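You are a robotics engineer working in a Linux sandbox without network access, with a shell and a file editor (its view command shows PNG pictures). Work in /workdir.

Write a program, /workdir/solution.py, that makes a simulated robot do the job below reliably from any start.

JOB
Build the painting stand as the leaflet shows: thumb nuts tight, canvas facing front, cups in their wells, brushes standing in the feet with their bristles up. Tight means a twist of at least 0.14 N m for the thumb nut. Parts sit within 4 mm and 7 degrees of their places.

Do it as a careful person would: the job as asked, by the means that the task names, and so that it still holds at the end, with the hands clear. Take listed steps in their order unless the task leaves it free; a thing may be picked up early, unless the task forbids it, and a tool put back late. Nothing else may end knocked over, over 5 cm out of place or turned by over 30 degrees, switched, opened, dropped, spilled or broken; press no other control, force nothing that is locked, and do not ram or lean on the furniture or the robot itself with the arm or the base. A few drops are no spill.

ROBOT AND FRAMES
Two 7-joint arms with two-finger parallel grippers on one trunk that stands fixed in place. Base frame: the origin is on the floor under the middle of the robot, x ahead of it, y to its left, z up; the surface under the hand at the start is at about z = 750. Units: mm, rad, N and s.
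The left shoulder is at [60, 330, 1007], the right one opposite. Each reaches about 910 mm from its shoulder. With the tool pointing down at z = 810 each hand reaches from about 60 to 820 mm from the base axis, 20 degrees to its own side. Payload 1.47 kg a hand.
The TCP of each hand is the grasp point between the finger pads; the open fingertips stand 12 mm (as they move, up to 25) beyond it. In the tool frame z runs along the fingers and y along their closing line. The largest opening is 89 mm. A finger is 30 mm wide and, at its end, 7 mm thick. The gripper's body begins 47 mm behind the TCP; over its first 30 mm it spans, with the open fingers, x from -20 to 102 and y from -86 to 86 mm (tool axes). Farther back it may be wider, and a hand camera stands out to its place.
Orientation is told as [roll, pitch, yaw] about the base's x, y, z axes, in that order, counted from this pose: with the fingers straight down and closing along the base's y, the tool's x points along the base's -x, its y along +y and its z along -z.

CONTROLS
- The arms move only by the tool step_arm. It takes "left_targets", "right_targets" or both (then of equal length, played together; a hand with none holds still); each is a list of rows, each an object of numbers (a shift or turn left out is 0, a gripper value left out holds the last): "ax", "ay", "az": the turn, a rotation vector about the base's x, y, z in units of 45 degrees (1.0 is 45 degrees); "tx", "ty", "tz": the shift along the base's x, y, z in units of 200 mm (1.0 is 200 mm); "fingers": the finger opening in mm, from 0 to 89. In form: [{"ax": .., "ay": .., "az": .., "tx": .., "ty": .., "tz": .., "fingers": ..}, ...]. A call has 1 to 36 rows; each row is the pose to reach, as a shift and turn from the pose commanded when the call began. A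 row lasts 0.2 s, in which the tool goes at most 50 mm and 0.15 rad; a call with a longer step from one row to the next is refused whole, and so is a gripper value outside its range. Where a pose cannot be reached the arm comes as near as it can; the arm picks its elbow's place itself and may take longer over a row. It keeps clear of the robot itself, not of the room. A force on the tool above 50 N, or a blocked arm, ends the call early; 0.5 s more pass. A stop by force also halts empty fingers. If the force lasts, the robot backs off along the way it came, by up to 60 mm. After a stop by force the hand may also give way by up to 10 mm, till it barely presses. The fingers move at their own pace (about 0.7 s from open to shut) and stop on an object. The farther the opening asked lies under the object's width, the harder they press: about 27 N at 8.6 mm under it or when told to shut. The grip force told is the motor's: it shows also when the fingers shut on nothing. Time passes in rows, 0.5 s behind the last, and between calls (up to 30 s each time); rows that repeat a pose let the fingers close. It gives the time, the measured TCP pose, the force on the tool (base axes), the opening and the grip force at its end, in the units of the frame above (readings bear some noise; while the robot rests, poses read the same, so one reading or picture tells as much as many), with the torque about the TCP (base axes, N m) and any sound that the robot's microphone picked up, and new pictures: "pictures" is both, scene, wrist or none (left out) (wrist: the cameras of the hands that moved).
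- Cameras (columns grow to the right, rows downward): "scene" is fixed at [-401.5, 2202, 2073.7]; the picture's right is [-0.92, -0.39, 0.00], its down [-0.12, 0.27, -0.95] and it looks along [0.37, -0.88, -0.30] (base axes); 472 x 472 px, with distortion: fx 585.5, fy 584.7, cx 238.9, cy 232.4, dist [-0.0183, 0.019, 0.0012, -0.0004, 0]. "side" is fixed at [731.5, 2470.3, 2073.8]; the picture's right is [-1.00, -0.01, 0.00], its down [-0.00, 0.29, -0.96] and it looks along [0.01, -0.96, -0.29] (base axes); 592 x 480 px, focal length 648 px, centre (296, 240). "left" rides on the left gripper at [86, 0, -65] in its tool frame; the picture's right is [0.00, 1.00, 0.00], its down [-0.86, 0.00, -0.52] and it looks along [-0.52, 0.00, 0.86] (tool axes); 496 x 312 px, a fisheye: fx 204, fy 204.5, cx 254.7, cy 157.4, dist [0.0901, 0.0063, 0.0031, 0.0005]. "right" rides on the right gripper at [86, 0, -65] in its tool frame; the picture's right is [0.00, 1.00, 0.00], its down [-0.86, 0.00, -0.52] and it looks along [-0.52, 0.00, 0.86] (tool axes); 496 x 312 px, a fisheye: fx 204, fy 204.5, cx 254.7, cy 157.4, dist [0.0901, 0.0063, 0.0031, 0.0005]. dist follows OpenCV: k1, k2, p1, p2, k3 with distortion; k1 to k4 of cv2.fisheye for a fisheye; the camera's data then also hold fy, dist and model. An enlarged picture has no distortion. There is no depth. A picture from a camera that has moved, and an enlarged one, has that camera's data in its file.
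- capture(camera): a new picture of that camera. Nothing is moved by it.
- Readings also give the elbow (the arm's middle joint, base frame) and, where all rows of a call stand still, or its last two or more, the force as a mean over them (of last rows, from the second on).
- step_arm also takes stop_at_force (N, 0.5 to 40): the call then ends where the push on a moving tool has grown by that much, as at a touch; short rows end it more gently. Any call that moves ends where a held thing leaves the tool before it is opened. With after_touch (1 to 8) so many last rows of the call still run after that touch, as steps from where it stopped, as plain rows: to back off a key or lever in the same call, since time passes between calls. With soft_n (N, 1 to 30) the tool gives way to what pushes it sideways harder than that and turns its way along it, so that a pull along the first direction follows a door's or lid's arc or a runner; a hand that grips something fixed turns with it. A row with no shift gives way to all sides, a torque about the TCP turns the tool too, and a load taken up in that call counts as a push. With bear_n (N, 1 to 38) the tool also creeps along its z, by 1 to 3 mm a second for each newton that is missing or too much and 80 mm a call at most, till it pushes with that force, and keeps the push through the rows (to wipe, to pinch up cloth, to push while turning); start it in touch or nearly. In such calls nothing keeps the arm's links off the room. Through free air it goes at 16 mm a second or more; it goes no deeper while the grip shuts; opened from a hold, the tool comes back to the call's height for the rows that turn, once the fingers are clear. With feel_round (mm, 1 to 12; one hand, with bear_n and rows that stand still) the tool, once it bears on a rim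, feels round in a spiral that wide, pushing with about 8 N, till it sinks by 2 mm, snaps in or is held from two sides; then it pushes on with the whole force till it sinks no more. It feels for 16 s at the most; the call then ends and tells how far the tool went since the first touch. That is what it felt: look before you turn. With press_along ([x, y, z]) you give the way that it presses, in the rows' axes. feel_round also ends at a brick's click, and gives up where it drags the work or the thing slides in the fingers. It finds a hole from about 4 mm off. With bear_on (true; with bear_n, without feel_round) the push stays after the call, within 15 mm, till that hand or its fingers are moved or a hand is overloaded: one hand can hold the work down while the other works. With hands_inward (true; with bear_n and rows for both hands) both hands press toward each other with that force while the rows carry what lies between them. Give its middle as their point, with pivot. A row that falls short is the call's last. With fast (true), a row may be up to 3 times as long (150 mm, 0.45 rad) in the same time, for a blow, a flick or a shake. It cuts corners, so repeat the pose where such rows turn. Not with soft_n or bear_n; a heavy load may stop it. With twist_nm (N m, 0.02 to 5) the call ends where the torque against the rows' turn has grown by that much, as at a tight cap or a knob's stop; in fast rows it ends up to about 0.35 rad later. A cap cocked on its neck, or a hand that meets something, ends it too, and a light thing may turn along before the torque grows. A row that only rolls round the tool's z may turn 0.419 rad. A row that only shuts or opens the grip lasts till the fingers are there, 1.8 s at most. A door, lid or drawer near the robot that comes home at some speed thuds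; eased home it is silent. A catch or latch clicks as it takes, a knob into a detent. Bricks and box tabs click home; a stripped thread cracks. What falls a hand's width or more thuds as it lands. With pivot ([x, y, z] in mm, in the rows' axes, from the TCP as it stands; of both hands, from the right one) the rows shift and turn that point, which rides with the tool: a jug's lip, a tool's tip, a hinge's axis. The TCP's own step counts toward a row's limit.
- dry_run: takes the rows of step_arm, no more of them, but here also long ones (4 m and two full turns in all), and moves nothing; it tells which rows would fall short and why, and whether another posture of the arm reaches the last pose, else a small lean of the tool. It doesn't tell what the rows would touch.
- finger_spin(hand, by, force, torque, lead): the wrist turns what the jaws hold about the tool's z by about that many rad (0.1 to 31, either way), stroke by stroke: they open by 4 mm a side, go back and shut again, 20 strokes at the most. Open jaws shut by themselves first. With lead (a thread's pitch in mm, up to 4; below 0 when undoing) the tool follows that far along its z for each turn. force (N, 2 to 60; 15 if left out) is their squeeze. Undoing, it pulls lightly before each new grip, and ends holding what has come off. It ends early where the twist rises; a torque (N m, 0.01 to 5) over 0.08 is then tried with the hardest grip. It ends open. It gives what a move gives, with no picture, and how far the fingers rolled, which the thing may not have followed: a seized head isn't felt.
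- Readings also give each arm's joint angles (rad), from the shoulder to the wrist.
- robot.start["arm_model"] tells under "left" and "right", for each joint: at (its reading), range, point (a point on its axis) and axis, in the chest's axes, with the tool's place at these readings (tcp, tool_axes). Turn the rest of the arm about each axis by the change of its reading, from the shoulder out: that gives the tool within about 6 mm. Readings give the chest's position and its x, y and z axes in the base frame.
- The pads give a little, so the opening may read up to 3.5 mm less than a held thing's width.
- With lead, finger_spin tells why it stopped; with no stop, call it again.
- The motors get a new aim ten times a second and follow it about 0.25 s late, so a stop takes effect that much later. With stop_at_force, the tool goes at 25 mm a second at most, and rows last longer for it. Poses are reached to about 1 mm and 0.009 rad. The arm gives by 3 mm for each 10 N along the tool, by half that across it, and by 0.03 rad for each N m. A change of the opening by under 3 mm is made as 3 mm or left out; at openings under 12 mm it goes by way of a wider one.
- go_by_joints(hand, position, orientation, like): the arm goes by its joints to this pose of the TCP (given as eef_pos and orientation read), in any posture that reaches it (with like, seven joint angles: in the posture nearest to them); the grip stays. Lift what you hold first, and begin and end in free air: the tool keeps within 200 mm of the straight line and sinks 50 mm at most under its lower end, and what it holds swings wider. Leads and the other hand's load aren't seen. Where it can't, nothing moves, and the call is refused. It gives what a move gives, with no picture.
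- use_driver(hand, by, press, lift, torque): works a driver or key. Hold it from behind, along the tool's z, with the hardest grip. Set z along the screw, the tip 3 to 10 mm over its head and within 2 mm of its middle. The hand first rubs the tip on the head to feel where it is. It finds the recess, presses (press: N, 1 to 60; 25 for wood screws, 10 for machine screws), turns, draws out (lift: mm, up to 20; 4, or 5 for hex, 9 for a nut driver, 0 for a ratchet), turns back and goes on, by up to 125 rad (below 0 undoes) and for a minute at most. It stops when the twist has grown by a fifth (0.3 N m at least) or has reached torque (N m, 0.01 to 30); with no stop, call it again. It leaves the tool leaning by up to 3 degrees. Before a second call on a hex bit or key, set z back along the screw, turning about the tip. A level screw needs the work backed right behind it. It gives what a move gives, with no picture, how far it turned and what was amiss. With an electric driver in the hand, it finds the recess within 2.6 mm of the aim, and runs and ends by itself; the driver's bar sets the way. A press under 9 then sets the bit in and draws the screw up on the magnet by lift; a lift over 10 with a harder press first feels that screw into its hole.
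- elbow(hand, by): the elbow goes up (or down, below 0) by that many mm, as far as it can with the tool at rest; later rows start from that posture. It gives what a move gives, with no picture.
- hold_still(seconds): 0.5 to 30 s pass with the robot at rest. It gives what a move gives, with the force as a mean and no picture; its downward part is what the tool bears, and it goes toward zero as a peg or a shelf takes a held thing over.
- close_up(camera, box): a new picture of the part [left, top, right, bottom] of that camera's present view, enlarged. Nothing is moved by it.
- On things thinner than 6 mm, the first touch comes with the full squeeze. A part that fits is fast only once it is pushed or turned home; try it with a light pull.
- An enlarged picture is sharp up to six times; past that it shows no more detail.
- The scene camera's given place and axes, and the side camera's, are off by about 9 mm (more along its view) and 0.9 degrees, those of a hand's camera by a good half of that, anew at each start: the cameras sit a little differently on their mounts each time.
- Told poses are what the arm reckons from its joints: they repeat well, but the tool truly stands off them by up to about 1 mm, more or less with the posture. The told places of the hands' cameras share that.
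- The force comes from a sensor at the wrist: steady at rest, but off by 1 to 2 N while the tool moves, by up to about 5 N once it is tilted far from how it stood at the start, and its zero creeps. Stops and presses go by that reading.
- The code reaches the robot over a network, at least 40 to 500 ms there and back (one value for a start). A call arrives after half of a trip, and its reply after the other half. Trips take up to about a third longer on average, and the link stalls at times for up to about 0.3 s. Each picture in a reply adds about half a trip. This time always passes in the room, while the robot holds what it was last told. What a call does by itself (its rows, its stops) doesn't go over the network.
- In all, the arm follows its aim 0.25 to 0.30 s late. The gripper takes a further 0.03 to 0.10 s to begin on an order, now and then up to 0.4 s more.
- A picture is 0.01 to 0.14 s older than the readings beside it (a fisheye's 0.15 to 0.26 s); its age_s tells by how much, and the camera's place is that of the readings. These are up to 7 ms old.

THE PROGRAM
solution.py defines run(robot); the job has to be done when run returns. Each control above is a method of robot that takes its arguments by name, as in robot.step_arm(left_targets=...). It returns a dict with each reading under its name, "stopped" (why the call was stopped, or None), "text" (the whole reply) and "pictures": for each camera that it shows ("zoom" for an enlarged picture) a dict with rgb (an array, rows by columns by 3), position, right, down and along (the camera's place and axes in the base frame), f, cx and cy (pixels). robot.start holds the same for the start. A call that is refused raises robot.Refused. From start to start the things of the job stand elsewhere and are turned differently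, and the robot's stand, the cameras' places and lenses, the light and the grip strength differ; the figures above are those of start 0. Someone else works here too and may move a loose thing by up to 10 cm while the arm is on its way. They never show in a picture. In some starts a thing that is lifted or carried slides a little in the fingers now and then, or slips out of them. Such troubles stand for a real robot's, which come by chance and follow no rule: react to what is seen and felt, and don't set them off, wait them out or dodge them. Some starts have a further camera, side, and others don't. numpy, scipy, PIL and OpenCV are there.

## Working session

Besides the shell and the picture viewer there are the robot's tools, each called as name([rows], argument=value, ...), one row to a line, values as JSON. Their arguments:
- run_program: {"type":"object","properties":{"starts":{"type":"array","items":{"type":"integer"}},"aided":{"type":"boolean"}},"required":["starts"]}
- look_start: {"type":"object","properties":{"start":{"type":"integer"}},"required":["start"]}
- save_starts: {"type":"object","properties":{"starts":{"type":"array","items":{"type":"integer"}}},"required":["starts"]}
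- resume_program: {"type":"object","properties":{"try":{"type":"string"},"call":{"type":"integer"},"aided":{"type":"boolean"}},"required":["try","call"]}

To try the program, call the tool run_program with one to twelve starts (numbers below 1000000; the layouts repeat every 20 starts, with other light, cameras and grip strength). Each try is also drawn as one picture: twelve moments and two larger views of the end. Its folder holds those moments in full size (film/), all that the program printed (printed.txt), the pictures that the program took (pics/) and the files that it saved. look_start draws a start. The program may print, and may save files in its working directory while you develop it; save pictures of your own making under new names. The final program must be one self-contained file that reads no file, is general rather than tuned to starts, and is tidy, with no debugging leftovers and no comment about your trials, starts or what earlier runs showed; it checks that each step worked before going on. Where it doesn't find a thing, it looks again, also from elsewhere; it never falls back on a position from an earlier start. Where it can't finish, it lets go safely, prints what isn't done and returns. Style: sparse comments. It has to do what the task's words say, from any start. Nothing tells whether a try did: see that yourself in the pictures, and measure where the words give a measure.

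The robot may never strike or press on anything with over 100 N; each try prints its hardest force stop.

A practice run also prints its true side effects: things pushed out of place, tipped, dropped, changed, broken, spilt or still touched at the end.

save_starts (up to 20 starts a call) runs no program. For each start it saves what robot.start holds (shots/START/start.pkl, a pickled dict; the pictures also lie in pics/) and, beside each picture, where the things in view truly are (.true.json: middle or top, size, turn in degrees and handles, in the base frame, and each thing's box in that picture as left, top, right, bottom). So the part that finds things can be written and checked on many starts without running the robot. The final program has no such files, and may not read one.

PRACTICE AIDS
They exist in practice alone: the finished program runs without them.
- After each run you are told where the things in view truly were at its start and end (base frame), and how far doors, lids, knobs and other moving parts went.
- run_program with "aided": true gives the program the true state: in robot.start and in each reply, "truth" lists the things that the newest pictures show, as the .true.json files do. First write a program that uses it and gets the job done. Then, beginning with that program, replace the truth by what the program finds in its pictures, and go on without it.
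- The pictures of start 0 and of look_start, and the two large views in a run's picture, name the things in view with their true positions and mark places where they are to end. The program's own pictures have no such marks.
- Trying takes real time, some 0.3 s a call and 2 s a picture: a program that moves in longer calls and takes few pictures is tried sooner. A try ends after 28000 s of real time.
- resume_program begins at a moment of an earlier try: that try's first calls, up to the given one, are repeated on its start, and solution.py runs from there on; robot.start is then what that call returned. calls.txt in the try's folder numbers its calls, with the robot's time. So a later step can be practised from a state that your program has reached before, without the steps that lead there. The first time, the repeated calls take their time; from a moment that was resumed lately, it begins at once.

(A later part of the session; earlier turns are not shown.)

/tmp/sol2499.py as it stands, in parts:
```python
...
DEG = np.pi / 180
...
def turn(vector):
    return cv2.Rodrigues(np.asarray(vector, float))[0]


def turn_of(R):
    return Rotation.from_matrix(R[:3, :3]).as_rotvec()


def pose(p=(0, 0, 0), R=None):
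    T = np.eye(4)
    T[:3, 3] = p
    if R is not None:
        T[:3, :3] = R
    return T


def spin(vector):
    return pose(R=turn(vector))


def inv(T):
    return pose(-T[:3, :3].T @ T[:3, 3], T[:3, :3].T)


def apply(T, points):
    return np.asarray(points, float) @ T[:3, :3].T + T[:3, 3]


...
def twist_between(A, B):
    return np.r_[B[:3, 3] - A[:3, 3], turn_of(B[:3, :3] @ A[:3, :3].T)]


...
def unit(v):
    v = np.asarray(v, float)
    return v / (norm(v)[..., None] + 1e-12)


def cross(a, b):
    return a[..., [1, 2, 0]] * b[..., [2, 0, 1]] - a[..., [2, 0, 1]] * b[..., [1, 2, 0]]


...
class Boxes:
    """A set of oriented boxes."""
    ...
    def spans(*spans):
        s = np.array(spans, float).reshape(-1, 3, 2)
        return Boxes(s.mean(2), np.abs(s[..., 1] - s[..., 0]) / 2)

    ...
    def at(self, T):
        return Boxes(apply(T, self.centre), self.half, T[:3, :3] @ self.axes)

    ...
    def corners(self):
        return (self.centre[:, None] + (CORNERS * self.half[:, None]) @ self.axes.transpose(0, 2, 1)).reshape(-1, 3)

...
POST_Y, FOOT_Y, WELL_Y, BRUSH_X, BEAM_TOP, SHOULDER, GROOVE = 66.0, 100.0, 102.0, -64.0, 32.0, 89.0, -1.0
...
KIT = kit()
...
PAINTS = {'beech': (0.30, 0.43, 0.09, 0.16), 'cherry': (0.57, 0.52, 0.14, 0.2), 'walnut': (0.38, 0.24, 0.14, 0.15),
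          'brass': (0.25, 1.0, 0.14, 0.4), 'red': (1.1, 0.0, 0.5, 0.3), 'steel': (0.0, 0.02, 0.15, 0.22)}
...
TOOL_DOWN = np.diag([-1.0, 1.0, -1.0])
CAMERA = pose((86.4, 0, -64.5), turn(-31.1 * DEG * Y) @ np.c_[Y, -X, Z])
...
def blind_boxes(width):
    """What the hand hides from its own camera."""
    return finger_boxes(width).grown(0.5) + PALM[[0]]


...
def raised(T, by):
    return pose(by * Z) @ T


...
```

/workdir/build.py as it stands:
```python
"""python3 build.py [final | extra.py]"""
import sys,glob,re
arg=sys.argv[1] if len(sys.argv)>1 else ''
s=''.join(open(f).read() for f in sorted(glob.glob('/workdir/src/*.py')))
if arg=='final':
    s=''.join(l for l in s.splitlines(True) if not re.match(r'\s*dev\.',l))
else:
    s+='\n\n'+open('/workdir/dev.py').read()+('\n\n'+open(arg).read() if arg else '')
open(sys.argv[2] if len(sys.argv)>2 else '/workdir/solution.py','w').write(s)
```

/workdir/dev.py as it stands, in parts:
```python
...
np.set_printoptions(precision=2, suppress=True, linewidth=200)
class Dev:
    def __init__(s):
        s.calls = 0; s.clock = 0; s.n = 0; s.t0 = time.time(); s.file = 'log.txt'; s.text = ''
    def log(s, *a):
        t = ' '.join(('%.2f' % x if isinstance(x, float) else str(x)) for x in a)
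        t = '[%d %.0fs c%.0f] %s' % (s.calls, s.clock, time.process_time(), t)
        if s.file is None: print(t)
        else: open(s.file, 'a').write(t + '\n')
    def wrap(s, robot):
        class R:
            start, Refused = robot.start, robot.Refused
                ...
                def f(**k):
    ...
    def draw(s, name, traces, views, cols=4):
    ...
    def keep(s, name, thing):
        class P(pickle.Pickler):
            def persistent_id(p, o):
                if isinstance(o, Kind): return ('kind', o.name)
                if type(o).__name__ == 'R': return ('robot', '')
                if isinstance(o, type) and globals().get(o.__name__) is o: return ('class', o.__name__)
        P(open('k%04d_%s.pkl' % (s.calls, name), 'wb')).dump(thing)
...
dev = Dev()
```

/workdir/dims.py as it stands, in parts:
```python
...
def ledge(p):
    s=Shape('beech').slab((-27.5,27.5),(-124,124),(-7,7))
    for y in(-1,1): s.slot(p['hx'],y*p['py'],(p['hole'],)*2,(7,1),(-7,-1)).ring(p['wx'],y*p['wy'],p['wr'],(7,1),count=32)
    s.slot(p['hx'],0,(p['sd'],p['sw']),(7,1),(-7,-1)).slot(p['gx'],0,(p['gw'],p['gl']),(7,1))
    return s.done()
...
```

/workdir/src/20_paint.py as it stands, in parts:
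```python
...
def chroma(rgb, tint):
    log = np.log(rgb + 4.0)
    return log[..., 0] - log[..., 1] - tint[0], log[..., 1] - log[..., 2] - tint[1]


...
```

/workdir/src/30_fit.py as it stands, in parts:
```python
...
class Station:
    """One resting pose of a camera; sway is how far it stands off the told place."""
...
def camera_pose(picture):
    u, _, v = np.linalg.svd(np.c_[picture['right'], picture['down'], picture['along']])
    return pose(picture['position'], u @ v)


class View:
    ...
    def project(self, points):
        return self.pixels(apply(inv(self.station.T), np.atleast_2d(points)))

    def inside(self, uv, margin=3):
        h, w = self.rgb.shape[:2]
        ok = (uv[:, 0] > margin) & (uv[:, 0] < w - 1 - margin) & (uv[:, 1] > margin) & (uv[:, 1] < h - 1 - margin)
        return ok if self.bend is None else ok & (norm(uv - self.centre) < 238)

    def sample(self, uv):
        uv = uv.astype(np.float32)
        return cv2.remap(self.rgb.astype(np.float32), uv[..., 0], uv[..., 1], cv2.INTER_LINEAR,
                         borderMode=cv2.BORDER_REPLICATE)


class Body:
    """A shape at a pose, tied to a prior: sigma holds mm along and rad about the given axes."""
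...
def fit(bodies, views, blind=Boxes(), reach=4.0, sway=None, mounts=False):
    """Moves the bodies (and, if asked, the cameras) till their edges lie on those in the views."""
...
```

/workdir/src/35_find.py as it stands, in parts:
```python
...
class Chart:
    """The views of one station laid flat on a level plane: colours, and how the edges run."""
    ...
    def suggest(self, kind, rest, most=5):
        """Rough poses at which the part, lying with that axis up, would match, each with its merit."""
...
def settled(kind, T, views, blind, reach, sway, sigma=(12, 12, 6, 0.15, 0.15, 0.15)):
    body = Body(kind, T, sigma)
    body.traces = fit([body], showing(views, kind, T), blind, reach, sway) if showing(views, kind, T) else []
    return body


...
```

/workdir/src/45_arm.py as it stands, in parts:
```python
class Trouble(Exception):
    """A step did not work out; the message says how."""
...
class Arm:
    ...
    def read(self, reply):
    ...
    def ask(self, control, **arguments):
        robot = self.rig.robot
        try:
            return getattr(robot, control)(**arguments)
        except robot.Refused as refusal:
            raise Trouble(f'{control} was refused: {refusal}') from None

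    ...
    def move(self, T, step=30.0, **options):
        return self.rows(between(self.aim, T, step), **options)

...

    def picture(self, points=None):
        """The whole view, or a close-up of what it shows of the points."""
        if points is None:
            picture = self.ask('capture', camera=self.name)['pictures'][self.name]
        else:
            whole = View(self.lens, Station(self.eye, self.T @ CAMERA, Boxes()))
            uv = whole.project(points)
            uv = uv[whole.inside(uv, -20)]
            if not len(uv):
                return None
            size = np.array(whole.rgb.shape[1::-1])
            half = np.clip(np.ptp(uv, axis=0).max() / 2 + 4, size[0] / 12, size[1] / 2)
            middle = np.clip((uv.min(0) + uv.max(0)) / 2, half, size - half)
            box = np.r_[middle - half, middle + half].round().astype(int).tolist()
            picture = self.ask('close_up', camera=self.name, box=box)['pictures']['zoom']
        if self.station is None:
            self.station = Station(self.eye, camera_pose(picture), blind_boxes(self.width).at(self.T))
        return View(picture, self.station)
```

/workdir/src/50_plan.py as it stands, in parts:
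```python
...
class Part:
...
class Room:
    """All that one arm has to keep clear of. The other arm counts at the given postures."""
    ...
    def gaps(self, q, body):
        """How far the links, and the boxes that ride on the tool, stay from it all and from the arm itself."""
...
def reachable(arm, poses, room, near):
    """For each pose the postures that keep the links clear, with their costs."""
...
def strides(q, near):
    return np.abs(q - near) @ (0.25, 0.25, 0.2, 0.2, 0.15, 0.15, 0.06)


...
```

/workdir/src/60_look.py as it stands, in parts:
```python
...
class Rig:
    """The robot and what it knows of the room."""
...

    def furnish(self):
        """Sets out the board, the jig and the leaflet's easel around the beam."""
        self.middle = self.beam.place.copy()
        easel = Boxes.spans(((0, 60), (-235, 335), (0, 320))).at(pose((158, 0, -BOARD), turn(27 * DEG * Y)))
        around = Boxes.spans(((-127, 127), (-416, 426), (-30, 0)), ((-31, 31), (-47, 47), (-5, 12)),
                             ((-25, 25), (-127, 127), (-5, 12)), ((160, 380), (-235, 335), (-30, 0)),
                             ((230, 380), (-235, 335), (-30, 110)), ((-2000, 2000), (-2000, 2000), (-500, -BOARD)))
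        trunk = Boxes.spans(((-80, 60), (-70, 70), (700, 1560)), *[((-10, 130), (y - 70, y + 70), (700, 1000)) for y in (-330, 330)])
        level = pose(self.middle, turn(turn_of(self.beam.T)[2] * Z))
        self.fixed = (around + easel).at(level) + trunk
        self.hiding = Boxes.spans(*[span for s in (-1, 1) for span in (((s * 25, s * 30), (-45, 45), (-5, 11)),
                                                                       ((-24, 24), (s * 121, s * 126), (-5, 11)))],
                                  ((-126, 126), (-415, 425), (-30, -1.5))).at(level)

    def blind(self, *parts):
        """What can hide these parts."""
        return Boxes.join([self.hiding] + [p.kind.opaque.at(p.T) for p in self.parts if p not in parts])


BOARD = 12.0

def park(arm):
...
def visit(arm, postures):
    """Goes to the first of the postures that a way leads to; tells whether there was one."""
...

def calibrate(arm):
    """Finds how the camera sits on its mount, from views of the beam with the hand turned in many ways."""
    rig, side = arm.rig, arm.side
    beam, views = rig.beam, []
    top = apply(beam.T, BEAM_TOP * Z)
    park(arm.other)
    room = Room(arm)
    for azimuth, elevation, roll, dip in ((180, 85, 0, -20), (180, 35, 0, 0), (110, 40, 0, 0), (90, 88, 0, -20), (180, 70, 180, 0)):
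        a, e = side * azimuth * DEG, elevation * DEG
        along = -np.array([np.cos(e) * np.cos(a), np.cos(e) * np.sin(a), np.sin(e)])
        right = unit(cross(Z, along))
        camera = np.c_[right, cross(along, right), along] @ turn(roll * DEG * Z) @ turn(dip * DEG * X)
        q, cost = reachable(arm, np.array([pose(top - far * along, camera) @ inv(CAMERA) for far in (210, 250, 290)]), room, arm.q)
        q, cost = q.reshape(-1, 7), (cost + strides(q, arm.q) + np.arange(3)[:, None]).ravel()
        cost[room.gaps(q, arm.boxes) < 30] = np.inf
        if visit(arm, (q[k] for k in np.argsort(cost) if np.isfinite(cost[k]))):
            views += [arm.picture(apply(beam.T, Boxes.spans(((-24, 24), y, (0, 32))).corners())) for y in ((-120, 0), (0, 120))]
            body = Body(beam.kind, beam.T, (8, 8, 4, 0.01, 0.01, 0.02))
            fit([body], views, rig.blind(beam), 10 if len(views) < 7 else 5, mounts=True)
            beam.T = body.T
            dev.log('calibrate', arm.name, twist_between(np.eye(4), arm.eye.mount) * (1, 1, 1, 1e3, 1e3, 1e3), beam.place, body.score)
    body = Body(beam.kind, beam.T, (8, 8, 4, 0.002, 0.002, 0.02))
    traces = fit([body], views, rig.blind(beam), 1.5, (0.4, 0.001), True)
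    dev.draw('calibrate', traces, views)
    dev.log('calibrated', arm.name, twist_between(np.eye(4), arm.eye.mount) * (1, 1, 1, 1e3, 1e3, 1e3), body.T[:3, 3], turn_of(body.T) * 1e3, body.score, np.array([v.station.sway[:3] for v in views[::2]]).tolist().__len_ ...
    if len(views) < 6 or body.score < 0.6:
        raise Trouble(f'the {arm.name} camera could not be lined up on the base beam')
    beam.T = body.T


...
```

```bash
cd /workdir && python3 - <<'EOF'
p='/workdir/src/45_arm.py';s=open(p).read()
i=s.index('    def picture(')
s=s[:i]+'''    def view(self, picture):
        if self.station is None:
            self.station = Station(self.eye, camera_pose(picture), blind_boxes(self.width).at(self.T))
        return View(picture, self.station)

    def whole_view(self):
        return self.view(self.ask('capture', camera=self.name)['pictures'][self.name])

    def zoom(self, middle, half):
        size = np.array(self.lens['rgb'].shape[1::-1])
        half = np.clip(half, size[0] / 12, size[1] / 2)
        middle = np.clip(middle, half, size - half)
        box = np.r_[middle - half, middle + half].round().astype(int).tolist()
        return self.view(self.ask('close_up', camera=self.name, box=box)['pictures']['zoom'])

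    def close_ups(self, *groups):
        """A close-up of each group of points that is in view."""
        whole, views = View(self.lens, Station(self.eye, self.T @ CAMERA, Boxes())), []
        for points in groups:
            uv = whole.project(points)
            uv = uv[whole.inside(uv, -20)]
            if len(uv):
                views.append(self.zoom((uv.min(0) + uv.max(0)) / 2, np.ptp(uv, axis=0).max() / 2 + 4))
        return views
'''
open(p,'w').write(s)
p='/workdir/src/60_look.py';s=open(p).read()
i=s.index('def calibrate(')
s=s[:i].replace("BOARD = 12.0","TABLE, BOARD = 750.0, 12.0")+'''def camera_axes(azimuth, elevation, roll=0, dip=0):
    """Of a camera that looks from that side and height (degrees), rolled and dipped."""
    a, e = azimuth * DEG, elevation * DEG
    along = -np.array([np.cos(e) * np.cos(a), np.cos(e) * np.sin(a), np.sin(e)])
    right = unit(cross(Z, along))
    return np.c_[right, cross(along, right), along] @ turn(roll * DEG * Z) @ turn(dip * DEG * X), along


def look_from(arm, cameras):
    """Puts the camera at one of these poses, by choice an early one; tells whether it could."""
    room = Room(arm)
    q, cost = reachable(arm, np.array(cameras) @ inv(CAMERA), room, arm.q)
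    q, cost = q.reshape(-1, 7), (cost + strides(q, arm.q) + np.arange(len(q))[:, None]).ravel()
    cost[room.gaps(q, arm.boxes) < 30] = np.inf
    return visit(arm, (q[k] for k in np.argsort(cost) if np.isfinite(cost[k])))


def find_beam(rig):
    """Finds the base beam; gives the arm that saw it best."""
    for spot, arm in itertools.product((None, (330, 200), (450, 130), (250, 300)), (None,)):
        found = []
        for arm in rig.arms:
            if spot:
                arm.move(raised(arm.aim, max(TABLE + 380 - arm.aim[2, 3], 0)))
                arm.move(pose((spot[0], spot[1] * arm.side, TABLE + 380), TOOL_DOWN))
            view = arm.whole_view()
            for _, T in Chart([view], TABLE + BOARD + 16, (250, -400), (850, 400)).suggest(KIT['beam'], Z, 4):
                T = T @ spin(np.pi * Z) if T[0, 0] < 0 else T
                beam, *ledges = [settled(KIT[name], T @ F, [view], Boxes(), 9, None, (12, 12, 2, 0.01, 0.01, 0.1)) for name, F in
                                 (('beam', np.eye(4)), ('ledge', pose(7 * Z)), ('ledge', pose(7 * Z, turn(np.pi * Z))))]
                if beam.score > max(0.7, *(ledge.score for ledge in ledges)):
                    found.append((beam.worth, beam.T, arm))
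        dev.log('beam', [(round(float(w)), T[:3, 3].round().tolist(), a.name) for w, T, a in found])
        if found:
            _, T, arm = max(found, key=lambda f: f[0])
            rig.beam = Part(KIT['beam'], T)
            rig.beam.built = True
            rig.parts.append(rig.beam)
            rig.furnish()
            return arm
    raise Trouble('the base beam is not in sight')


def calibrate(arm):
    """Finds how the camera sits on its mount and how it tints, from views of the beam from many sides."""
    rig = arm.rig
    beam, views = rig.beam, []
    halves = [Boxes.spans(((-24, 24), y, (0, BEAM_TOP))).corners() for y in ((-120, 0), (0, 120))]
    park(arm.other)
    for azimuth, *others in ((180, 85, 0, -20), (180, 35, 0, 0), (110, 40, 0, 0), (90, 88, 0, -20), (180, 70, 180, 0)):
        axes, along = camera_axes(arm.side * azimuth, *others)
        if look_from(arm, [pose(apply(beam.T, BEAM_TOP * Z) - far * along, axes) for far in (210, 250, 290)]):
            views += arm.close_ups(*[apply(beam.T, half) for half in halves])
            body = Body(beam.kind, beam.T, (8, 8, 3, 0.01, 0.01, 0.02))
            fit([body], views, rig.blind(beam), 12 if len(views) < 7 else 5, mounts=True)
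            beam.T = body.T
            dev.log('calibrate', arm.name, twist_between(np.eye(4), arm.eye.mount) * dev.K, beam.place, body.score)
    top = apply(beam.T, [(x, y, BEAM_TOP) for x in (-17, -12, 12, 17) for y in range(-80, 81, 10)])
    rgb = np.concatenate([view.sample(uv[view.inside(uv)][None])[0] for view in views
                          for uv in [view.project(top)] if view.inside(uv).any()] + [np.zeros((0, 3))])
    if (rgb[:, 0] < 240).sum() > 20:
        arm.eye.tint = np.median(chroma(rgb[rgb[:, 0] < 240], PAINTS['beech']), 1)
    body = Body(beam.kind, beam.T, (8, 8, 4, 0.002, 0.002, 0.02))
    traces = fit([body], views, rig.blind(beam), 1.5, (0.4, 0.001), True)
    dev.draw('calibrate', traces, views)
    dev.log('calibrated', arm.name, twist_between(np.eye(4), arm.eye.mount) * dev.K, body.T[:3, 3], turn_of(body.T) * 1e3, body.score, arm.eye.tint)
    if len(views) < 6 or body.score < 0.6:
        raise Trouble(f'the {arm.name} camera could not be lined up on the base beam')
    beam.T = body.T
    rig.furnish()


def overlook(arm, spot):
    """Views of the table around the spot from straight above; none if the arm can't get there."""
    above = np.r_[spot[:2], arm.rig.middle[2]]
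    cameras = [pose(above + shift, camera_axes(180 + yaw * arm.side, 89, 0, -18)[0])
               for shift in ((-20, 0, 430), (-60, 0, 400), (-120, 40 * arm.side, 380)) for yaw in (0, 25)]
    if not look_from(arm, cameras):
        return []
    return [arm.zoom(np.array([arm.lens['cx'] + column, row]), 60) for column in (-112, 0, 112) for row in (60, 172)]


def around(spot, radius):
    return spot + radius * np.r_[np.eye(3), -np.eye(3)]
'''
s=s.replace("for spot, arm in itertools.product((None, (330, 200), (450, 130), (250, 300)), (None,)):","for spot in (None, (330, 200), (450, 130), (250, 300)):")
open(p,'w').write(s)
s=open('dev.py').read().replace("class Dev:\n","class Dev:\n    K = (1, 1, 1, 1e3, 1e3, 1e3)\n");open('dev.py','w').write(s)
EOF
cat > e5.py <<'EOF'
def run(robot):
    rig=Rig(dev.wrap(robot))
    first=find_beam(rig)
    sights=[]
    for arm in (first,first.other):
        calibrate(arm)
        for y in (130,390):
            sights.append(overlook(arm,rig.middle+arm.side*y*Y))
            dev.log('overlook',arm.name,len(sights[-1]),arm.T[:3,3])
    dev.keep('survey',(rig,sights))
EOF
python3 build.py e5.py && python3 -c "import solution"; grep -n "def Room\|self.middle\b" src/50_plan.py | head
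```

```text
(no output)
```

```bash
cd /workdir && python3 - <<'EOF'
p='/workdir/src/60_look.py';s=open(p).read()
s=s.replace("""    def furnish(self):
        \"\"\"Sets out the board, the jig and the leaflet's easel around the beam.\"\"\"""","""    def furnish(self, clutter=0.0):
        \"\"\"Sets out the board, the jig and the leaflet's easel around the beam, and unknown things up to that height.\"\"\"""")
s=s.replace("((-2000, 2000), (-2000, 2000), (-500, -BOARD)))","((-2000, 2000), (-2000, 2000), (-500, clutter - BOARD)))")
s=s.replace("""            rig.furnish()
            return arm""","""            rig.furnish(CLUTTER)
            return arm""").replace("""    beam.T = body.T
    rig.furnish()
""","""    beam.T = body.T
""").replace("TABLE, BOARD = 750.0, 12.0","TABLE, BOARD, CLUTTER = 750.0, 12.0, 112.0")
open(p,'w').write(s)
EOF
python3 build.py e5.py
```

```text
(no output)
```

run_program(starts=[0,1,2,4,5,7,12,13,14,18,19,9])

```text
start 0: the program ran to its end; ended at 124 s after 75 calls; force stops 0; side effects: none; picture: runs/013_start0/film.png
truly, at the start (base frame, mm): upright post middle [642.0, 309.0, 775.0], turned -99.0 degrees; canvas ledge middle [492.0, 315.0, 769.0], turned -90.0 degrees; canvas clamp middle [574.0, -230.0, 769.0], turned -90.0 degrees; head rail middle [368.0, 247.0, 763.0], turned 100.0 degrees; oil dipper cup middle [620.0, -365.0, 776.0], turned -90.0 degrees; middle mast middle [561.0, 310.0, 773.0], turned 0.0 degrees; cross foot middle [517.0, -230.0, 775.0], turned 0.0 degrees; height block middle [486.0, -401.0, 777.0], turned 12.0 degrees; short detail brush middle [638.0, 20.0, 772.0], turned 180.0 degrees; thick washer middle [420.0, -155.0, 771.0], turned -90.0 degrees; cross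 foot middle [469.0, -230.0, 775.0], turned 0.0 degrees; upright post middle [602.0, 309.0, 775.0], turned -99.0 degrees; height block middle [356.0, -364.0, 766.0], turned -101.0 degrees; thick washer middle [420.0, -210.0, 771.0], turned -90.0 degrees; small landscape canvas middle [638.0, -230.0, 812.0], turned -90.0 degrees; oil dipper cup middle [550.0, -365.0, 776.0], turned -90.0 degrees
truly, at the end (base frame, mm): upright post middle [642.0, 309.0, 775.0], turned -99.0 degrees; canvas ledge middle [492.0, 315.0, 769.0], turned -90.0 degrees; canvas clamp middle [574.0, -230.0, 769.0], turned -90.0 degrees; head rail middle [368.0, 247.0, 763.0], turned 100.0 degrees; oil dipper cup middle [620.0, -365.0, 776.0], turned -90.0 degrees; middle mast middle [561.0, 310.0, 773.0], turned 0.0 degrees; cross foot middle [517.0, -230.0, 775.0], turned 0.0 degrees; height block middle [486.0, -401.0, 777.0], turned 12.0 degrees; short detail brush middle [638.0, 20.0, 772.0], turned 180.0 degrees; thick washer middle [420.0, -155.0, 771.0], turned -90.0 degrees; cross foot middle [469.0, -230.0, 775.0], turned 0.0 degrees; upright post middle [602.0, 309.0, 775.0], turned -99.0 degrees; height block middle [356.0, -364.0, 766.0], turned -101.0 degrees; thick washer middle [420.0, -210.0, 771.0], turned -90.0 degrees; small landscape canvas middle [638.0, -230.0, 812.0], turned -90.0 degrees; oil dipper cup middle [550.0, -365.0, 776.0], turned -90.0 degrees

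start 1: the program ran to its end; ended at 81 s after 75 calls; force stops 0; side effects: none; picture: runs/013_start1/film.png
truly, at the start (base frame, mm): upright post middle [642.0, 259.0, 775.0], turned -86.0 degrees; canvas ledge middle [492.0, 265.0, 769.0], turned -90.0 degrees; canvas clamp middle [574.0, -280.0, 769.0], turned -90.0 degrees; head rail middle [396.0, 232.0, 768.0], turned -81.0 degrees; oil dipper cup middle [605.0, -404.0, 776.0], turned 49.0 degrees; middle mast middle [561.0, 260.0, 773.0], turned 0.0 degrees; cross foot middle [726.0, -385.0, 763.0], turned -162.0 degrees; height block middle [367.0, -392.0, 770.0], turned 22.0 degrees; short detail brush middle [638.0, -30.0, 772.0], turned 180.0 degrees; thick washer middle [420.0, -205.0, 771.0], turned -90.0 degrees; cross foot middle [460.0, -289.0, 775.0], turned 0.0 degrees; upright post middle [602.0, 259.0, 775.0], turned -86.0 degrees; height block middle [488.0, -402.0, 777.0], turned 21.0 degrees; thick washer middle [420.0, -260.0, 771.0], turned -90.0 degrees; small landscape canvas middle [638.0, -280.0, 812.0], turned -90.0 degrees; oil dipper cup middle [550.0, -399.0, 776.0], turned 130.0 degrees
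truly, at the end (base frame, mm): upright post middle [642.0, 259.0, 775.0], turned -86.0 degrees; canvas ledge middle [492.0, 265.0, 769.0], turned -90.0 degrees; canvas clamp middle [574.0, -280.0, 769.0], turned -90.0 degrees; head rail middle [396.0, 232.0, 768.0], turned -81.0 degrees; oil dipper cup middle [605.0, -404.0, 776.0], turned 49.0 degrees; middle mast middle [561.0, 260.0, 773.0], turned 0.0 degrees; cross foot middle [726.0, -385.0, 763.0], turned -162.0 degrees; height block middle [367.0, -392.0, 770.0], turned 22.0 degrees; short detail brush middle [638.0, -30.0, 772.0], turned 180.0 degrees; thick washer middle [420.0, -205.0, 771.0], turned -90.0 degrees; cross foot middle [460.0, -289.0, 775.0], turned 0.0 degrees; upright post middle [602.0, 259.0, 775.0], turned -86.0 degrees; height block middle [488.0, -402.0, 777.0], turned 21.0 degrees; thick washer middle [420.0, -260.0, 771.0], turned -90.0 degrees; small landscape canvas middle [638.0, -280.0, 812.0], turned -90.0 degrees; oil dipper cup middle [550.0, -399.0, 776.0], turned 130.0 degrees

start 2: the program ran to its end; ended at 83 s after 77 calls; force stops 0; side effects: none; picture: runs/013_start2/film.png
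truly, at the start (base frame, mm): upright post middle [692.0, 309.0, 775.0], turned -90.0 degrees; canvas ledge middle [542.0, 315.0, 769.0], turned -90.0 degrees; canvas clamp middle [624.0, -230.0, 769.0], turned -90.0 degrees; head rail middle [431.0, 222.0, 765.0], turned 78.0 degrees; oil dipper cup middle [670.0, -365.0, 776.0], turned -90.0 degrees; middle mast middle [611.0, 310.0, 773.0], turned 0.0 degrees; cross foot middle [763.0, -362.0, 763.0], turned 26.0 degrees; height block middle [414.0, -324.0, 765.0], turned 52.0 degrees; short detail brush middle [688.0, 20.0, 772.0], turned 180.0 degrees; thick washer middle [470.0, -155.0, 771.0], turned -90.0 degrees; cross foot middle [519.0, -230.0, 775.0], turned 0.0 degrees; upright post middle [652.0, 309.0, 775.0], turned -90.0 degrees; height block middle [531.0, -383.0, 777.0], turned -75.0 degrees; thick washer middle [470.0, -210.0, 771.0], turned -90.0 degrees; small landscape canvas middle [688.0, -230.0, 812.0], turned -90.0 degrees; oil dipper cup middle [613.0, -345.0, 776.0], turned 79.0 degrees
truly, at the end (base frame, mm): upright post middle [692.0, 309.0, 775.0], turned -90.0 degrees; canvas ledge middle [542.0, 315.0, 769.0], turned -90.0 degrees; canvas clamp middle [624.0, -230.0, 769.0], turned -90.0 degrees; head rail middle [431.0, 222.0, 765.0], turned 78.0 degrees; oil dipper cup middle [670.0, -365.0, 776.0], turned -90.0 degrees; middle mast middle [611.0, 310.0, 773.0], turned 0.0 degrees; cross foot middle [763.0, -362.0, 763.0], turned 26.0 degrees; height block middle [414.0, -324.0, 765.0], turned 52.0 degrees; short detail brush middle [688.0, 20.0, 772.0], turned 180.0 degrees; thick washer middle [470.0, -155.0, 771.0], turned -90.0 degrees; cross foot middle [519.0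, -230.0, 775.0], turned 0.0 degrees; upright post middle [652.0, 309.0, 775.0], turned -90.0 degrees; height block middle [531.0, -383.0, 777.0], turned -75.0 degrees; thick washer middle [470.0, -210.0, 771.0], turned -90.0 degrees; small landscape canvas middle [688.0, -230.0, 812.0], turned -90.0 degrees; oil dipper cup middle [613.0, -345.0, 776.0], turned 79.0 degrees

start 4: the program ran to its end; ended at 82 s after 73 calls; force stops 0; side effects: none; picture: runs/013_start4/film.png
truly, at the start (base frame, mm): upright post middle [592.0, 209.0, 775.0], turned -78.0 degrees; canvas ledge middle [442.0, 215.0, 769.0], turned -90.0 degrees; canvas clamp middle [530.0, -532.0, 765.0], turned 177.0 degrees; head rail middle [350.0, 232.0, 768.0], turned 106.0 degrees; oil dipper cup middle [570.0, -465.0, 776.0], turned -90.0 degrees; middle mast middle [511.0, 210.0, 773.0], turned 0.0 degrees; cross foot middle [467.0, -330.0, 775.0], turned 0.0 degrees; height block middle [395.0, -499.0, 777.0], turned -125.0 degrees; short detail brush middle [588.0, -80.0, 772.0], turned 180.0 degrees; thick washer middle [370.0, -255.0, 771.0], turned -90.0 degrees; cross foot middle [419.0, -330.0, 775.0], turned 0.0 degrees; upright post middle [552.0, 209.0, 775.0], turned -78.0 degrees; height block middle [345.0, -444.0, 777.0], turned -179.0 degrees; thick washer middle [370.0, -310.0, 771.0], turned -90.0 degrees; small landscape canvas middle [588.0, -330.0, 812.0], turned -90.0 degrees; oil dipper cup middle [500.0, -465.0, 776.0], turned -90.0 degrees
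truly, at the end (base frame, mm): upright post middle [592.0, 209.0, 775.0], turned -78.0 degrees; canvas ledge middle [442.0, 215.0, 769.0], turned -90.0 degrees; canvas clamp middle [530.0, -532.0, 765.0], turned 177.0 degrees; head rail middle [350.0, 232.0, 768.0], turned 106.0 degrees; oil dipper cup middle [570.0, -465.0, 776.0], turned -90.0 degrees; middle mast middle [511.0, 210.0, 773.0], turned 0.0 degrees; cross foot middle [467.0, -330.0, 775.0], turned 0.0 degrees; height block middle [395.0, -499.0, 777.0], turned -125.0 degrees; short detail brush middle [588.0, -80.0, 772.0], turned 180.0 degrees; thick washer middle [370.0, -255.0, 771.0], turned -90.0 degrees; cross foot middle [419.0, -330.0, 775.0], turned 0.0 degrees; upright post middle [552.0, 209.0, 775.0], turned -78.0 degrees; height block middle [345.0, -444.0, 777.0], turned -179.0 degrees; thick washer middle [370.0, -310.0, 771.0], turned -90.0 degrees; small landscape canvas middle [588.0, -330.0, 812.0], turned -90.0 degrees; oil dipper cup middle [500.0, -465.0, 776.0], turned -90.0 degrees

start 5: the program ran to its end; ended at 76 s after 75 calls; force stops 0; side effects: none; picture: runs/013_start5/film.png
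truly, at the start (base frame, mm): upright post middle [642.0, 209.0, 775.0], turned -107.0 degrees; canvas ledge middle [492.0, 215.0, 769.0], turned -90.0 degrees; canvas clamp middle [674.0, -530.0, 767.0], turned -15.0 degrees; head rail middle [357.0, 45.0, 756.0], turned -83.0 degrees; oil dipper cup middle [636.0, -452.0, 776.0], turned 88.0 degrees; middle mast middle [561.0, 210.0, 773.0], turned 0.0 degrees; cross foot middle [735.0, -371.0, 763.0], turned 119.0 degrees; height block middle [494.0, -505.0, 777.0], turned -149.0 degrees; short detail brush middle [638.0, -80.0, 772.0], turned 180.0 degrees; thick washer middle [420.0, -255.0, 771.0], turned -90.0 degrees; cross foot middle [360.0, -193.0, 763.0], turned 9.0 degrees; upright post middle [602.0, 209.0, 775.0], turned -107.0 degrees; height block middle [590.0, -386.0, 777.0], turned 174.0 degrees; thick washer middle [420.0, -310.0, 771.0], turned -90.0 degrees; small landscape canvas middle [638.0, -330.0, 812.0], turned -90.0 degrees; oil dipper cup middle [550.0, -465.0, 776.0], turned -90.0 degrees
truly, at the end (base frame, mm): upright post middle [642.0, 209.0, 775.0], turned -107.0 degrees; canvas ledge middle [492.0, 215.0, 769.0], turned -90.0 degrees; canvas clamp middle [674.0, -530.0, 767.0], turned -15.0 degrees; head rail middle [357.0, 45.0, 756.0], turned -83.0 degrees; oil dipper cup middle [636.0, -452.0, 776.0], turned 88.0 degrees; middle mast middle [561.0, 210.0, 773.0], turned 0.0 degrees; cross foot middle [735.0, -371.0, 763.0], turned 119.0 degrees; height block middle [494.0, -505.0, 777.0], turned -149.0 degrees; short detail brush middle [638.0, -80.0, 772.0], turned 180.0 degrees; thick washer middle [420.0, -255.0, 771.0], turned -90.0 degrees; cross foot middle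 [360.0, -193.0, 763.0], turned 9.0 degrees; upright post middle [602.0, 209.0, 775.0], turned -107.0 degrees; height block middle [590.0, -386.0, 777.0], turned 174.0 degrees; thick washer middle [420.0, -310.0, 771.0], turned -90.0 degrees; small landscape canvas middle [638.0, -330.0, 812.0], turned -90.0 degrees; oil dipper cup middle [550.0, -465.0, 776.0], turned -90.0 degrees

start 7: the program ran to its end; ended at 72 s after 71 calls; force stops 0; side effects: none; picture: runs/013_start7/film.png
truly, at the start (base frame, mm): upright post middle [592.0, 259.0, 775.0], turned -93.0 degrees; canvas ledge middle [442.0, 265.0, 769.0], turned -90.0 degrees; canvas clamp middle [524.0, -280.0, 769.0], turned -90.0 degrees; head rail middle [315.0, 195.0, 763.0], turned -108.0 degrees; oil dipper cup middle [570.0, -415.0, 776.0], turned -90.0 degrees; middle mast middle [511.0, 260.0, 773.0], turned 0.0 degrees; cross foot middle [467.0, -280.0, 775.0], turned 0.0 degrees; height block middle [432.0, -439.0, 777.0], turned 36.0 degrees; short detail brush middle [588.0, -30.0, 772.0], turned 180.0 degrees; thick washer middle [370.0, -205.0, 771.0], turned -90.0 degrees; cross foot middle [305.0, -257.0, 763.0], turned -171.0 degrees; upright post middle [552.0, 259.0, 775.0], turned -93.0 degrees; height block middle [307.0, -430.0, 765.0], turned -60.0 degrees; thick washer middle [370.0, -260.0, 771.0], turned -90.0 degrees; small landscape canvas middle [588.0, -280.0, 812.0], turned -90.0 degrees; oil dipper cup middle [500.0, -415.0, 776.0], turned -90.0 degrees
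truly, at the end (base frame, mm): upright post middle [592.0, 259.0, 775.0], turned -93.0 degrees; canvas ledge middle [442.0, 265.0, 769.0], turned -90.0 degrees; canvas clamp middle [524.0, -280.0, 769.0], turned -90.0 degrees; head rail middle [315.0, 195.0, 763.0], turned -108.0 degrees; oil dipper cup middle [570.0, -415.0, 776.0], turned -90.0 degrees; middle mast middle [511.0, 260.0, 773.0], turned 0.0 degrees; cross foot middle [467.0, -280.0, 775.0], turned 0.0 degrees; height block middle [432.0, -439.0, 777.0], turned 36.0 degrees; short detail brush middle [588.0, -30.0, 772.0], turned 180.0 degrees; thick washer middle [370.0, -205.0, 771.0], turned -90.0 degrees; cross foot middle [305.0, -257.0, 763.0], turned -171.0 degrees; upright post middle [552.0, 259.0, 775.0], turned -93.0 degrees; height block middle [307.0, -430.0, 765.0], turned -60.0 degrees; thick washer middle [370.0, -260.0, 771.0], turned -90.0 degrees; small landscape canvas middle [588.0, -280.0, 812.0], turned -90.0 degrees; oil dipper cup middle [500.0, -415.0, 776.0], turned -90.0 degrees

start 12: the program ran to its end; ended at 85 s after 75 calls; force stops 0; side effects: none; picture: runs/013_start12/film.png
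truly, at the start (base frame, mm): upright post middle [642.0, 259.0, 775.0], turned -88.0 degrees; canvas ledge middle [492.0, 265.0, 769.0], turned -90.0 degrees; canvas clamp middle [574.0, -280.0, 769.0], turned -90.0 degrees; head rail middle [376.0, 202.0, 766.0], turned 55.0 degrees; oil dipper cup middle [620.0, -415.0, 776.0], turned -90.0 degrees; middle mast middle [561.0, 260.0, 773.0], turned 0.0 degrees; cross foot middle [517.0, -280.0, 775.0], turned 0.0 degrees; height block middle [684.0, -331.0, 765.0], turned 105.0 degrees; short detail brush middle [638.0, -30.0, 772.0], turned 180.0 degrees; thick washer middle [420.0, -205.0, 771.0], turned -90.0 degrees; cross foot middle [469.0, -280.0, 775.0], turned 0.0 degrees; upright post middle [602.0, 259.0, 775.0], turned -88.0 degrees; height block middle [352.0, -402.0, 766.0], turned 68.0 degrees; thick washer middle [420.0, -260.0, 771.0], turned -90.0 degrees; small landscape canvas middle [638.0, -280.0, 812.0], turned -90.0 degrees; oil dipper cup middle [550.0, -415.0, 776.0], turned -90.0 degrees
truly, at the end (base frame, mm): upright post middle [642.0, 259.0, 775.0], turned -88.0 degrees; canvas ledge middle [492.0, 265.0, 769.0], turned -90.0 degrees; canvas clamp middle [574.0, -280.0, 769.0], turned -90.0 degrees; head rail middle [376.0, 202.0, 766.0], turned 55.0 degrees; oil dipper cup middle [620.0, -415.0, 776.0], turned -90.0 degrees; middle mast middle [561.0, 260.0, 773.0], turned 0.0 degrees; cross foot middle [517.0, -280.0, 775.0], turned 0.0 degrees; height block middle [684.0, -331.0, 765.0], turned 105.0 degrees; short detail brush middle [638.0, -30.0, 772.0], turned 180.0 degrees; thick washer middle [420.0, -205.0, 771.0], turned -90.0 degrees; cross foot middle [469.0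, -280.0, 775.0], turned 0.0 degrees; upright post middle [602.0, 259.0, 775.0], turned -88.0 degrees; height block middle [352.0, -402.0, 766.0], turned 68.0 degrees; thick washer middle [420.0, -260.0, 771.0], turned -90.0 degrees; small landscape canvas middle [638.0, -280.0, 812.0], turned -90.0 degrees; oil dipper cup middle [550.0, -415.0, 776.0], turned -90.0 degrees

start 13: the program ran to its end; ended at 113 s after 75 calls; force stops 0; side effects: none; picture: runs/013_start13/film.png
truly, at the start (base frame, mm): upright post middle [642.0, 309.0, 775.0], turned -88.0 degrees; canvas ledge middle [492.0, 315.0, 769.0], turned -90.0 degrees; canvas clamp middle [574.0, -230.0, 769.0], turned -90.0 degrees; head rail middle [399.0, 312.0, 768.0], turned -104.0 degrees; oil dipper cup middle [620.0, -365.0, 776.0], turned -90.0 degrees; middle mast middle [561.0, 310.0, 773.0], turned 0.0 degrees; cross foot middle [614.0, -472.0, 759.0], turned 84.0 degrees; height block middle [370.0, -289.0, 765.0], turned 14.0 degrees; short detail brush middle [638.0, 20.0, 772.0], turned 180.0 degrees; thick washer middle [420.0, -155.0, 771.0], turned -90.0 degrees; cross foot middle [469.0, -230.0, 775.0], turned 0.0 degrees; upright post middle [602.0, 309.0, 775.0], turned -88.0 degrees; height block middle [453.0, -377.0, 777.0], turned -38.0 degrees; thick washer middle [420.0, -210.0, 771.0], turned -90.0 degrees; small landscape canvas middle [638.0, -230.0, 812.0], turned -90.0 degrees; oil dipper cup middle [550.0, -365.0, 776.0], turned -90.0 degrees
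truly, at the end (base frame, mm): upright post middle [642.0, 309.0, 775.0], turned -88.0 degrees; canvas ledge middle [492.0, 315.0, 769.0], turned -90.0 degrees; canvas clamp middle [574.0, -230.0, 769.0], turned -90.0 degrees; head rail middle [399.0, 312.0, 768.0], turned -104.0 degrees; oil dipper cup middle [620.0, -365.0, 776.0], turned -90.0 degrees; middle mast middle [561.0, 310.0, 773.0], turned 0.0 degrees; cross foot middle [614.0, -472.0, 759.0], turned 84.0 degrees; height block middle [370.0, -289.0, 765.0], turned 14.0 degrees; short detail brush middle [638.0, 20.0, 772.0], turned 180.0 degrees; thick washer middle [420.0, -155.0, 771.0], turned -90.0 degrees; cross foot middle [469.0, -230.0, 775.0], turned 0.0 degrees; upright post middle [602.0, 309.0, 775.0], turned -88.0 degrees; height block middle [453.0, -377.0, 777.0], turned -38.0 degrees; thick washer middle [420.0, -210.0, 771.0], turned -90.0 degrees; small landscape canvas middle [638.0, -230.0, 812.0], turned -90.0 degrees; oil dipper cup middle [550.0, -365.0, 776.0], turned -90.0 degrees

start 14: the program ran to its end; ended at 103 s after 74 calls; force stops 0; side effects: none; picture: runs/013_start14/film.png
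truly, at the start (base frame, mm): upright post middle [642.0, 259.0, 775.0], turned -93.0 degrees; canvas ledge middle [492.0, 265.0, 769.0], turned -90.0 degrees; canvas clamp middle [574.0, -280.0, 769.0], turned -90.0 degrees; head rail middle [420.0, 235.0, 768.0], turned -90.0 degrees; oil dipper cup middle [620.0, -415.0, 776.0], turned -90.0 degrees; middle mast middle [561.0, 260.0, 773.0], turned 0.0 degrees; cross foot middle [517.0, -280.0, 775.0], turned 0.0 degrees; height block middle [356.0, -349.0, 765.0], turned -85.0 degrees; short detail brush middle [638.0, -30.0, 772.0], turned 180.0 degrees; thick washer middle [420.0, -205.0, 771.0], turned -90.0 degrees; cross foot middle [336.0, -214.0, 759.0], turned 148.0 degrees; upright post middle [602.0, 259.0, 775.0], turned -93.0 degrees; height block middle [363.0, -457.0, 765.0], turned -122.0 degrees; thick washer middle [420.0, -260.0, 771.0], turned -90.0 degrees; small landscape canvas middle [638.0, -280.0, 812.0], turned -90.0 degrees; oil dipper cup middle [550.0, -415.0, 776.0], turned -90.0 degrees
truly, at the end (base frame, mm): upright post middle [642.0, 259.0, 775.0], turned -93.0 degrees; canvas ledge middle [492.0, 265.0, 769.0], turned -90.0 degrees; canvas clamp middle [574.0, -280.0, 769.0], turned -90.0 degrees; head rail middle [420.0, 235.0, 768.0], turned -90.0 degrees; oil dipper cup middle [620.0, -415.0, 776.0], turned -90.0 degrees; middle mast middle [561.0, 260.0, 773.0], turned 0.0 degrees; cross foot middle [517.0, -280.0, 775.0], turned 0.0 degrees; height block middle [356.0, -349.0, 765.0], turned -85.0 degrees; short detail brush middle [638.0, -30.0, 772.0], turned 180.0 degrees; thick washer middle [420.0, -205.0, 771.0], turned -90.0 degrees; cross foot middle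 [336.0, -214.0, 759.0], turned 148.0 degrees; upright post middle [602.0, 259.0, 775.0], turned -93.0 degrees; height block middle [363.0, -457.0, 765.0], turned -122.0 degrees; thick washer middle [420.0, -260.0, 771.0], turned -90.0 degrees; small landscape canvas middle [638.0, -280.0, 812.0], turned -90.0 degrees; oil dipper cup middle [550.0, -415.0, 776.0], turned -90.0 degrees

start 18: the program ran to its end; ended at 87 s after 65 calls; force stops 0; side effects: none; picture: runs/013_start18/film.png
truly, at the start (base frame, mm): upright post middle [542.0, 309.0, 775.0], turned -92.0 degrees; canvas ledge middle [392.0, 315.0, 769.0], turned -90.0 degrees; canvas clamp middle [442.0, -444.0, 765.0], turned -169.0 degrees; head rail middle [282.0, 223.0, 763.0], turned -90.0 degrees; oil dipper cup middle [520.0, -365.0, 776.0], turned -90.0 degrees; middle mast middle [461.0, 310.0, 773.0], turned 0.0 degrees; cross foot middle [417.0, -230.0, 775.0], turned 0.0 degrees; height block middle [368.0, -351.0, 777.0], turned 99.0 degrees; short detail brush middle [538.0, 20.0, 772.0], turned 180.0 degrees; thick washer middle [320.0, -155.0, 771.0], turned -90.0 degrees; cross foot middle [251.0, -209.0, 763.0], turned -2.0 degrees; upright post middle [502.0, 309.0, 775.0], turned -92.0 degrees; height block middle [295.0, -390.0, 777.0], turned -141.0 degrees; thick washer middle [320.0, -210.0, 771.0], turned -90.0 degrees; small landscape canvas middle [538.0, -230.0, 812.0], turned -90.0 degrees; oil dipper cup middle [450.0, -365.0, 776.0], turned -90.0 degrees
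truly, at the end (base frame, mm): upright post middle [542.0, 309.0, 775.0], turned -92.0 degrees; canvas ledge middle [392.0, 315.0, 769.0], turned -90.0 degrees; canvas clamp middle [442.0, -444.0, 765.0], turned -169.0 degrees; head rail middle [282.0, 223.0, 763.0], turned -90.0 degrees; oil dipper cup middle [520.0, -365.0, 776.0], turned -90.0 degrees; middle mast middle [461.0, 310.0, 773.0], turned 0.0 degrees; cross foot middle [417.0, -230.0, 775.0], turned 0.0 degrees; height block middle [368.0, -351.0, 777.0], turned 99.0 degrees; short detail brush middle [538.0, 20.0, 772.0], turned 180.0 degrees; thick washer middle [320.0, -155.0, 771.0], turned -90.0 degrees; cross foot middle [251.0, -209.0, 763.0], turned -2.0 degrees; upright post middle [502.0, 309.0, 775.0], turned -92.0 degrees; height block middle [295.0, -390.0, 777.0], turned -141.0 degrees; thick washer middle [320.0, -210.0, 771.0], turned -90.0 degrees; small landscape canvas middle [538.0, -230.0, 812.0], turned -90.0 degrees; oil dipper cup middle [450.0, -365.0, 776.0], turned -90.0 degrees

start 19: the program ran to its end; ended at 79 s after 73 calls; force stops 0; side effects: none; picture: runs/013_start19/film.png
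truly, at the start (base frame, mm): upright post middle [592.0, 209.0, 775.0], turned -106.0 degrees; canvas ledge middle [442.0, 215.0, 769.0], turned -90.0 degrees; canvas clamp middle [524.0, -330.0, 769.0], turned -90.0 degrees; head rail middle [312.0, 199.0, 756.0], turned -90.0 degrees; oil dipper cup middle [570.0, -465.0, 776.0], turned -90.0 degrees; middle mast middle [511.0, 210.0, 773.0], turned 0.0 degrees; cross foot middle [467.0, -330.0, 775.0], turned 0.0 degrees; height block middle [625.0, -440.0, 772.0], turned 123.0 degrees; short detail brush middle [588.0, -80.0, 772.0], turned 180.0 degrees; thick washer middle [370.0, -255.0, 771.0], turned -90.0 degrees; cross foot middle [419.0, -330.0, 775.0], turned 0.0 degrees; upright post middle [552.0, 209.0, 775.0], turned -106.0 degrees; height block middle [316.0, -359.0, 770.0], turned -17.0 degrees; thick washer middle [370.0, -310.0, 771.0], turned -90.0 degrees; small landscape canvas middle [588.0, -330.0, 812.0], turned -90.0 degrees; oil dipper cup middle [500.0, -465.0, 776.0], turned -90.0 degrees
truly, at the end (base frame, mm): upright post middle [592.0, 209.0, 775.0], turned -106.0 degrees; canvas ledge middle [442.0, 215.0, 769.0], turned -90.0 degrees; canvas clamp middle [524.0, -330.0, 769.0], turned -90.0 degrees; head rail middle [312.0, 199.0, 756.0], turned -90.0 degrees; oil dipper cup middle [570.0, -465.0, 776.0], turned -90.0 degrees; middle mast middle [511.0, 210.0, 773.0], turned 0.0 degrees; cross foot middle [467.0, -330.0, 775.0], turned 0.0 degrees; height block middle [625.0, -440.0, 772.0], turned 123.0 degrees; short detail brush middle [588.0, -80.0, 772.0], turned 180.0 degrees; thick washer middle [370.0, -255.0, 771.0], turned -90.0 degrees; cross foot middle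 [419.0, -330.0, 775.0], turned 0.0 degrees; upright post middle [552.0, 209.0, 775.0], turned -106.0 degrees; height block middle [316.0, -359.0, 770.0], turned -17.0 degrees; thick washer middle [370.0, -310.0, 771.0], turned -90.0 degrees; small landscape canvas middle [588.0, -330.0, 812.0], turned -90.0 degrees; oil dipper cup middle [500.0, -465.0, 776.0], turned -90.0 degrees

start 9: the program ran to its end; ended at 79 s after 67 calls; force stops 0; side effects: none; picture: runs/013_start9/film.png
truly, at the start (base frame, mm): upright post middle [742.0, 409.0, 775.0], turned -85.0 degrees; canvas ledge middle [591.0, 415.0, 769.0], turned -90.0 degrees; canvas clamp middle [674.0, -130.0, 769.0], turned -90.0 degrees; head rail middle [520.0, 385.0, 768.0], turned -90.0 degrees; oil dipper cup middle [720.0, -265.0, 776.0], turned -90.0 degrees; middle mast middle [661.0, 410.0, 773.0], turned 0.0 degrees; cross foot middle [617.0, -130.0, 775.0], turned 0.0 degrees; height block middle [577.0, -273.0, 777.0], turned 12.0 degrees; short detail brush middle [738.0, 120.0, 772.0], turned 180.0 degrees; thick washer middle [520.0, -55.0, 771.0], turned -90.0 degrees; cross foot middle [569.0, -130.0, 775.0], turned 0.0 degrees; upright post middle [702.0, 409.0, 775.0], turned -85.0 degrees; height block middle [499.0, -286.0, 777.0], turned -127.0 degrees; thick washer middle [520.0, -110.0, 771.0], turned -90.0 degrees; small landscape canvas middle [738.0, -130.0, 812.0], turned -90.0 degrees; oil dipper cup middle [650.0, -265.0, 776.0], turned -90.0 degrees
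truly, at the end (base frame, mm): upright post middle [742.0, 409.0, 775.0], turned -85.0 degrees; canvas ledge middle [591.0, 415.0, 769.0], turned -90.0 degrees; canvas clamp middle [674.0, -130.0, 769.0], turned -90.0 degrees; head rail middle [520.0, 385.0, 768.0], turned -90.0 degrees; oil dipper cup middle [720.0, -265.0, 776.0], turned -90.0 degrees; middle mast middle [661.0, 410.0, 773.0], turned 0.0 degrees; cross foot middle [617.0, -130.0, 775.0], turned 0.0 degrees; height block middle [577.0, -273.0, 777.0], turned 12.0 degrees; short detail brush middle [738.0, 120.0, 772.0], turned 180.0 degrees; thick washer middle [520.0, -55.0, 771.0], turned -90.0 degrees; cross foot middle [569.0, -130.0, 775.0], turned 0.0 degrees; upright post middle [702.0, 409.0, 775.0], turned -85.0 degrees; height block middle [499.0, -286.0, 777.0], turned -127.0 degrees; thick washer middle [520.0, -110.0, 771.0], turned -90.0 degrees; small landscape canvas middle [738.0, -130.0, 812.0], turned -90.0 degrees; oil dipper cup middle [650.0, -265.0, 776.0], turned -90.0 degrees
```

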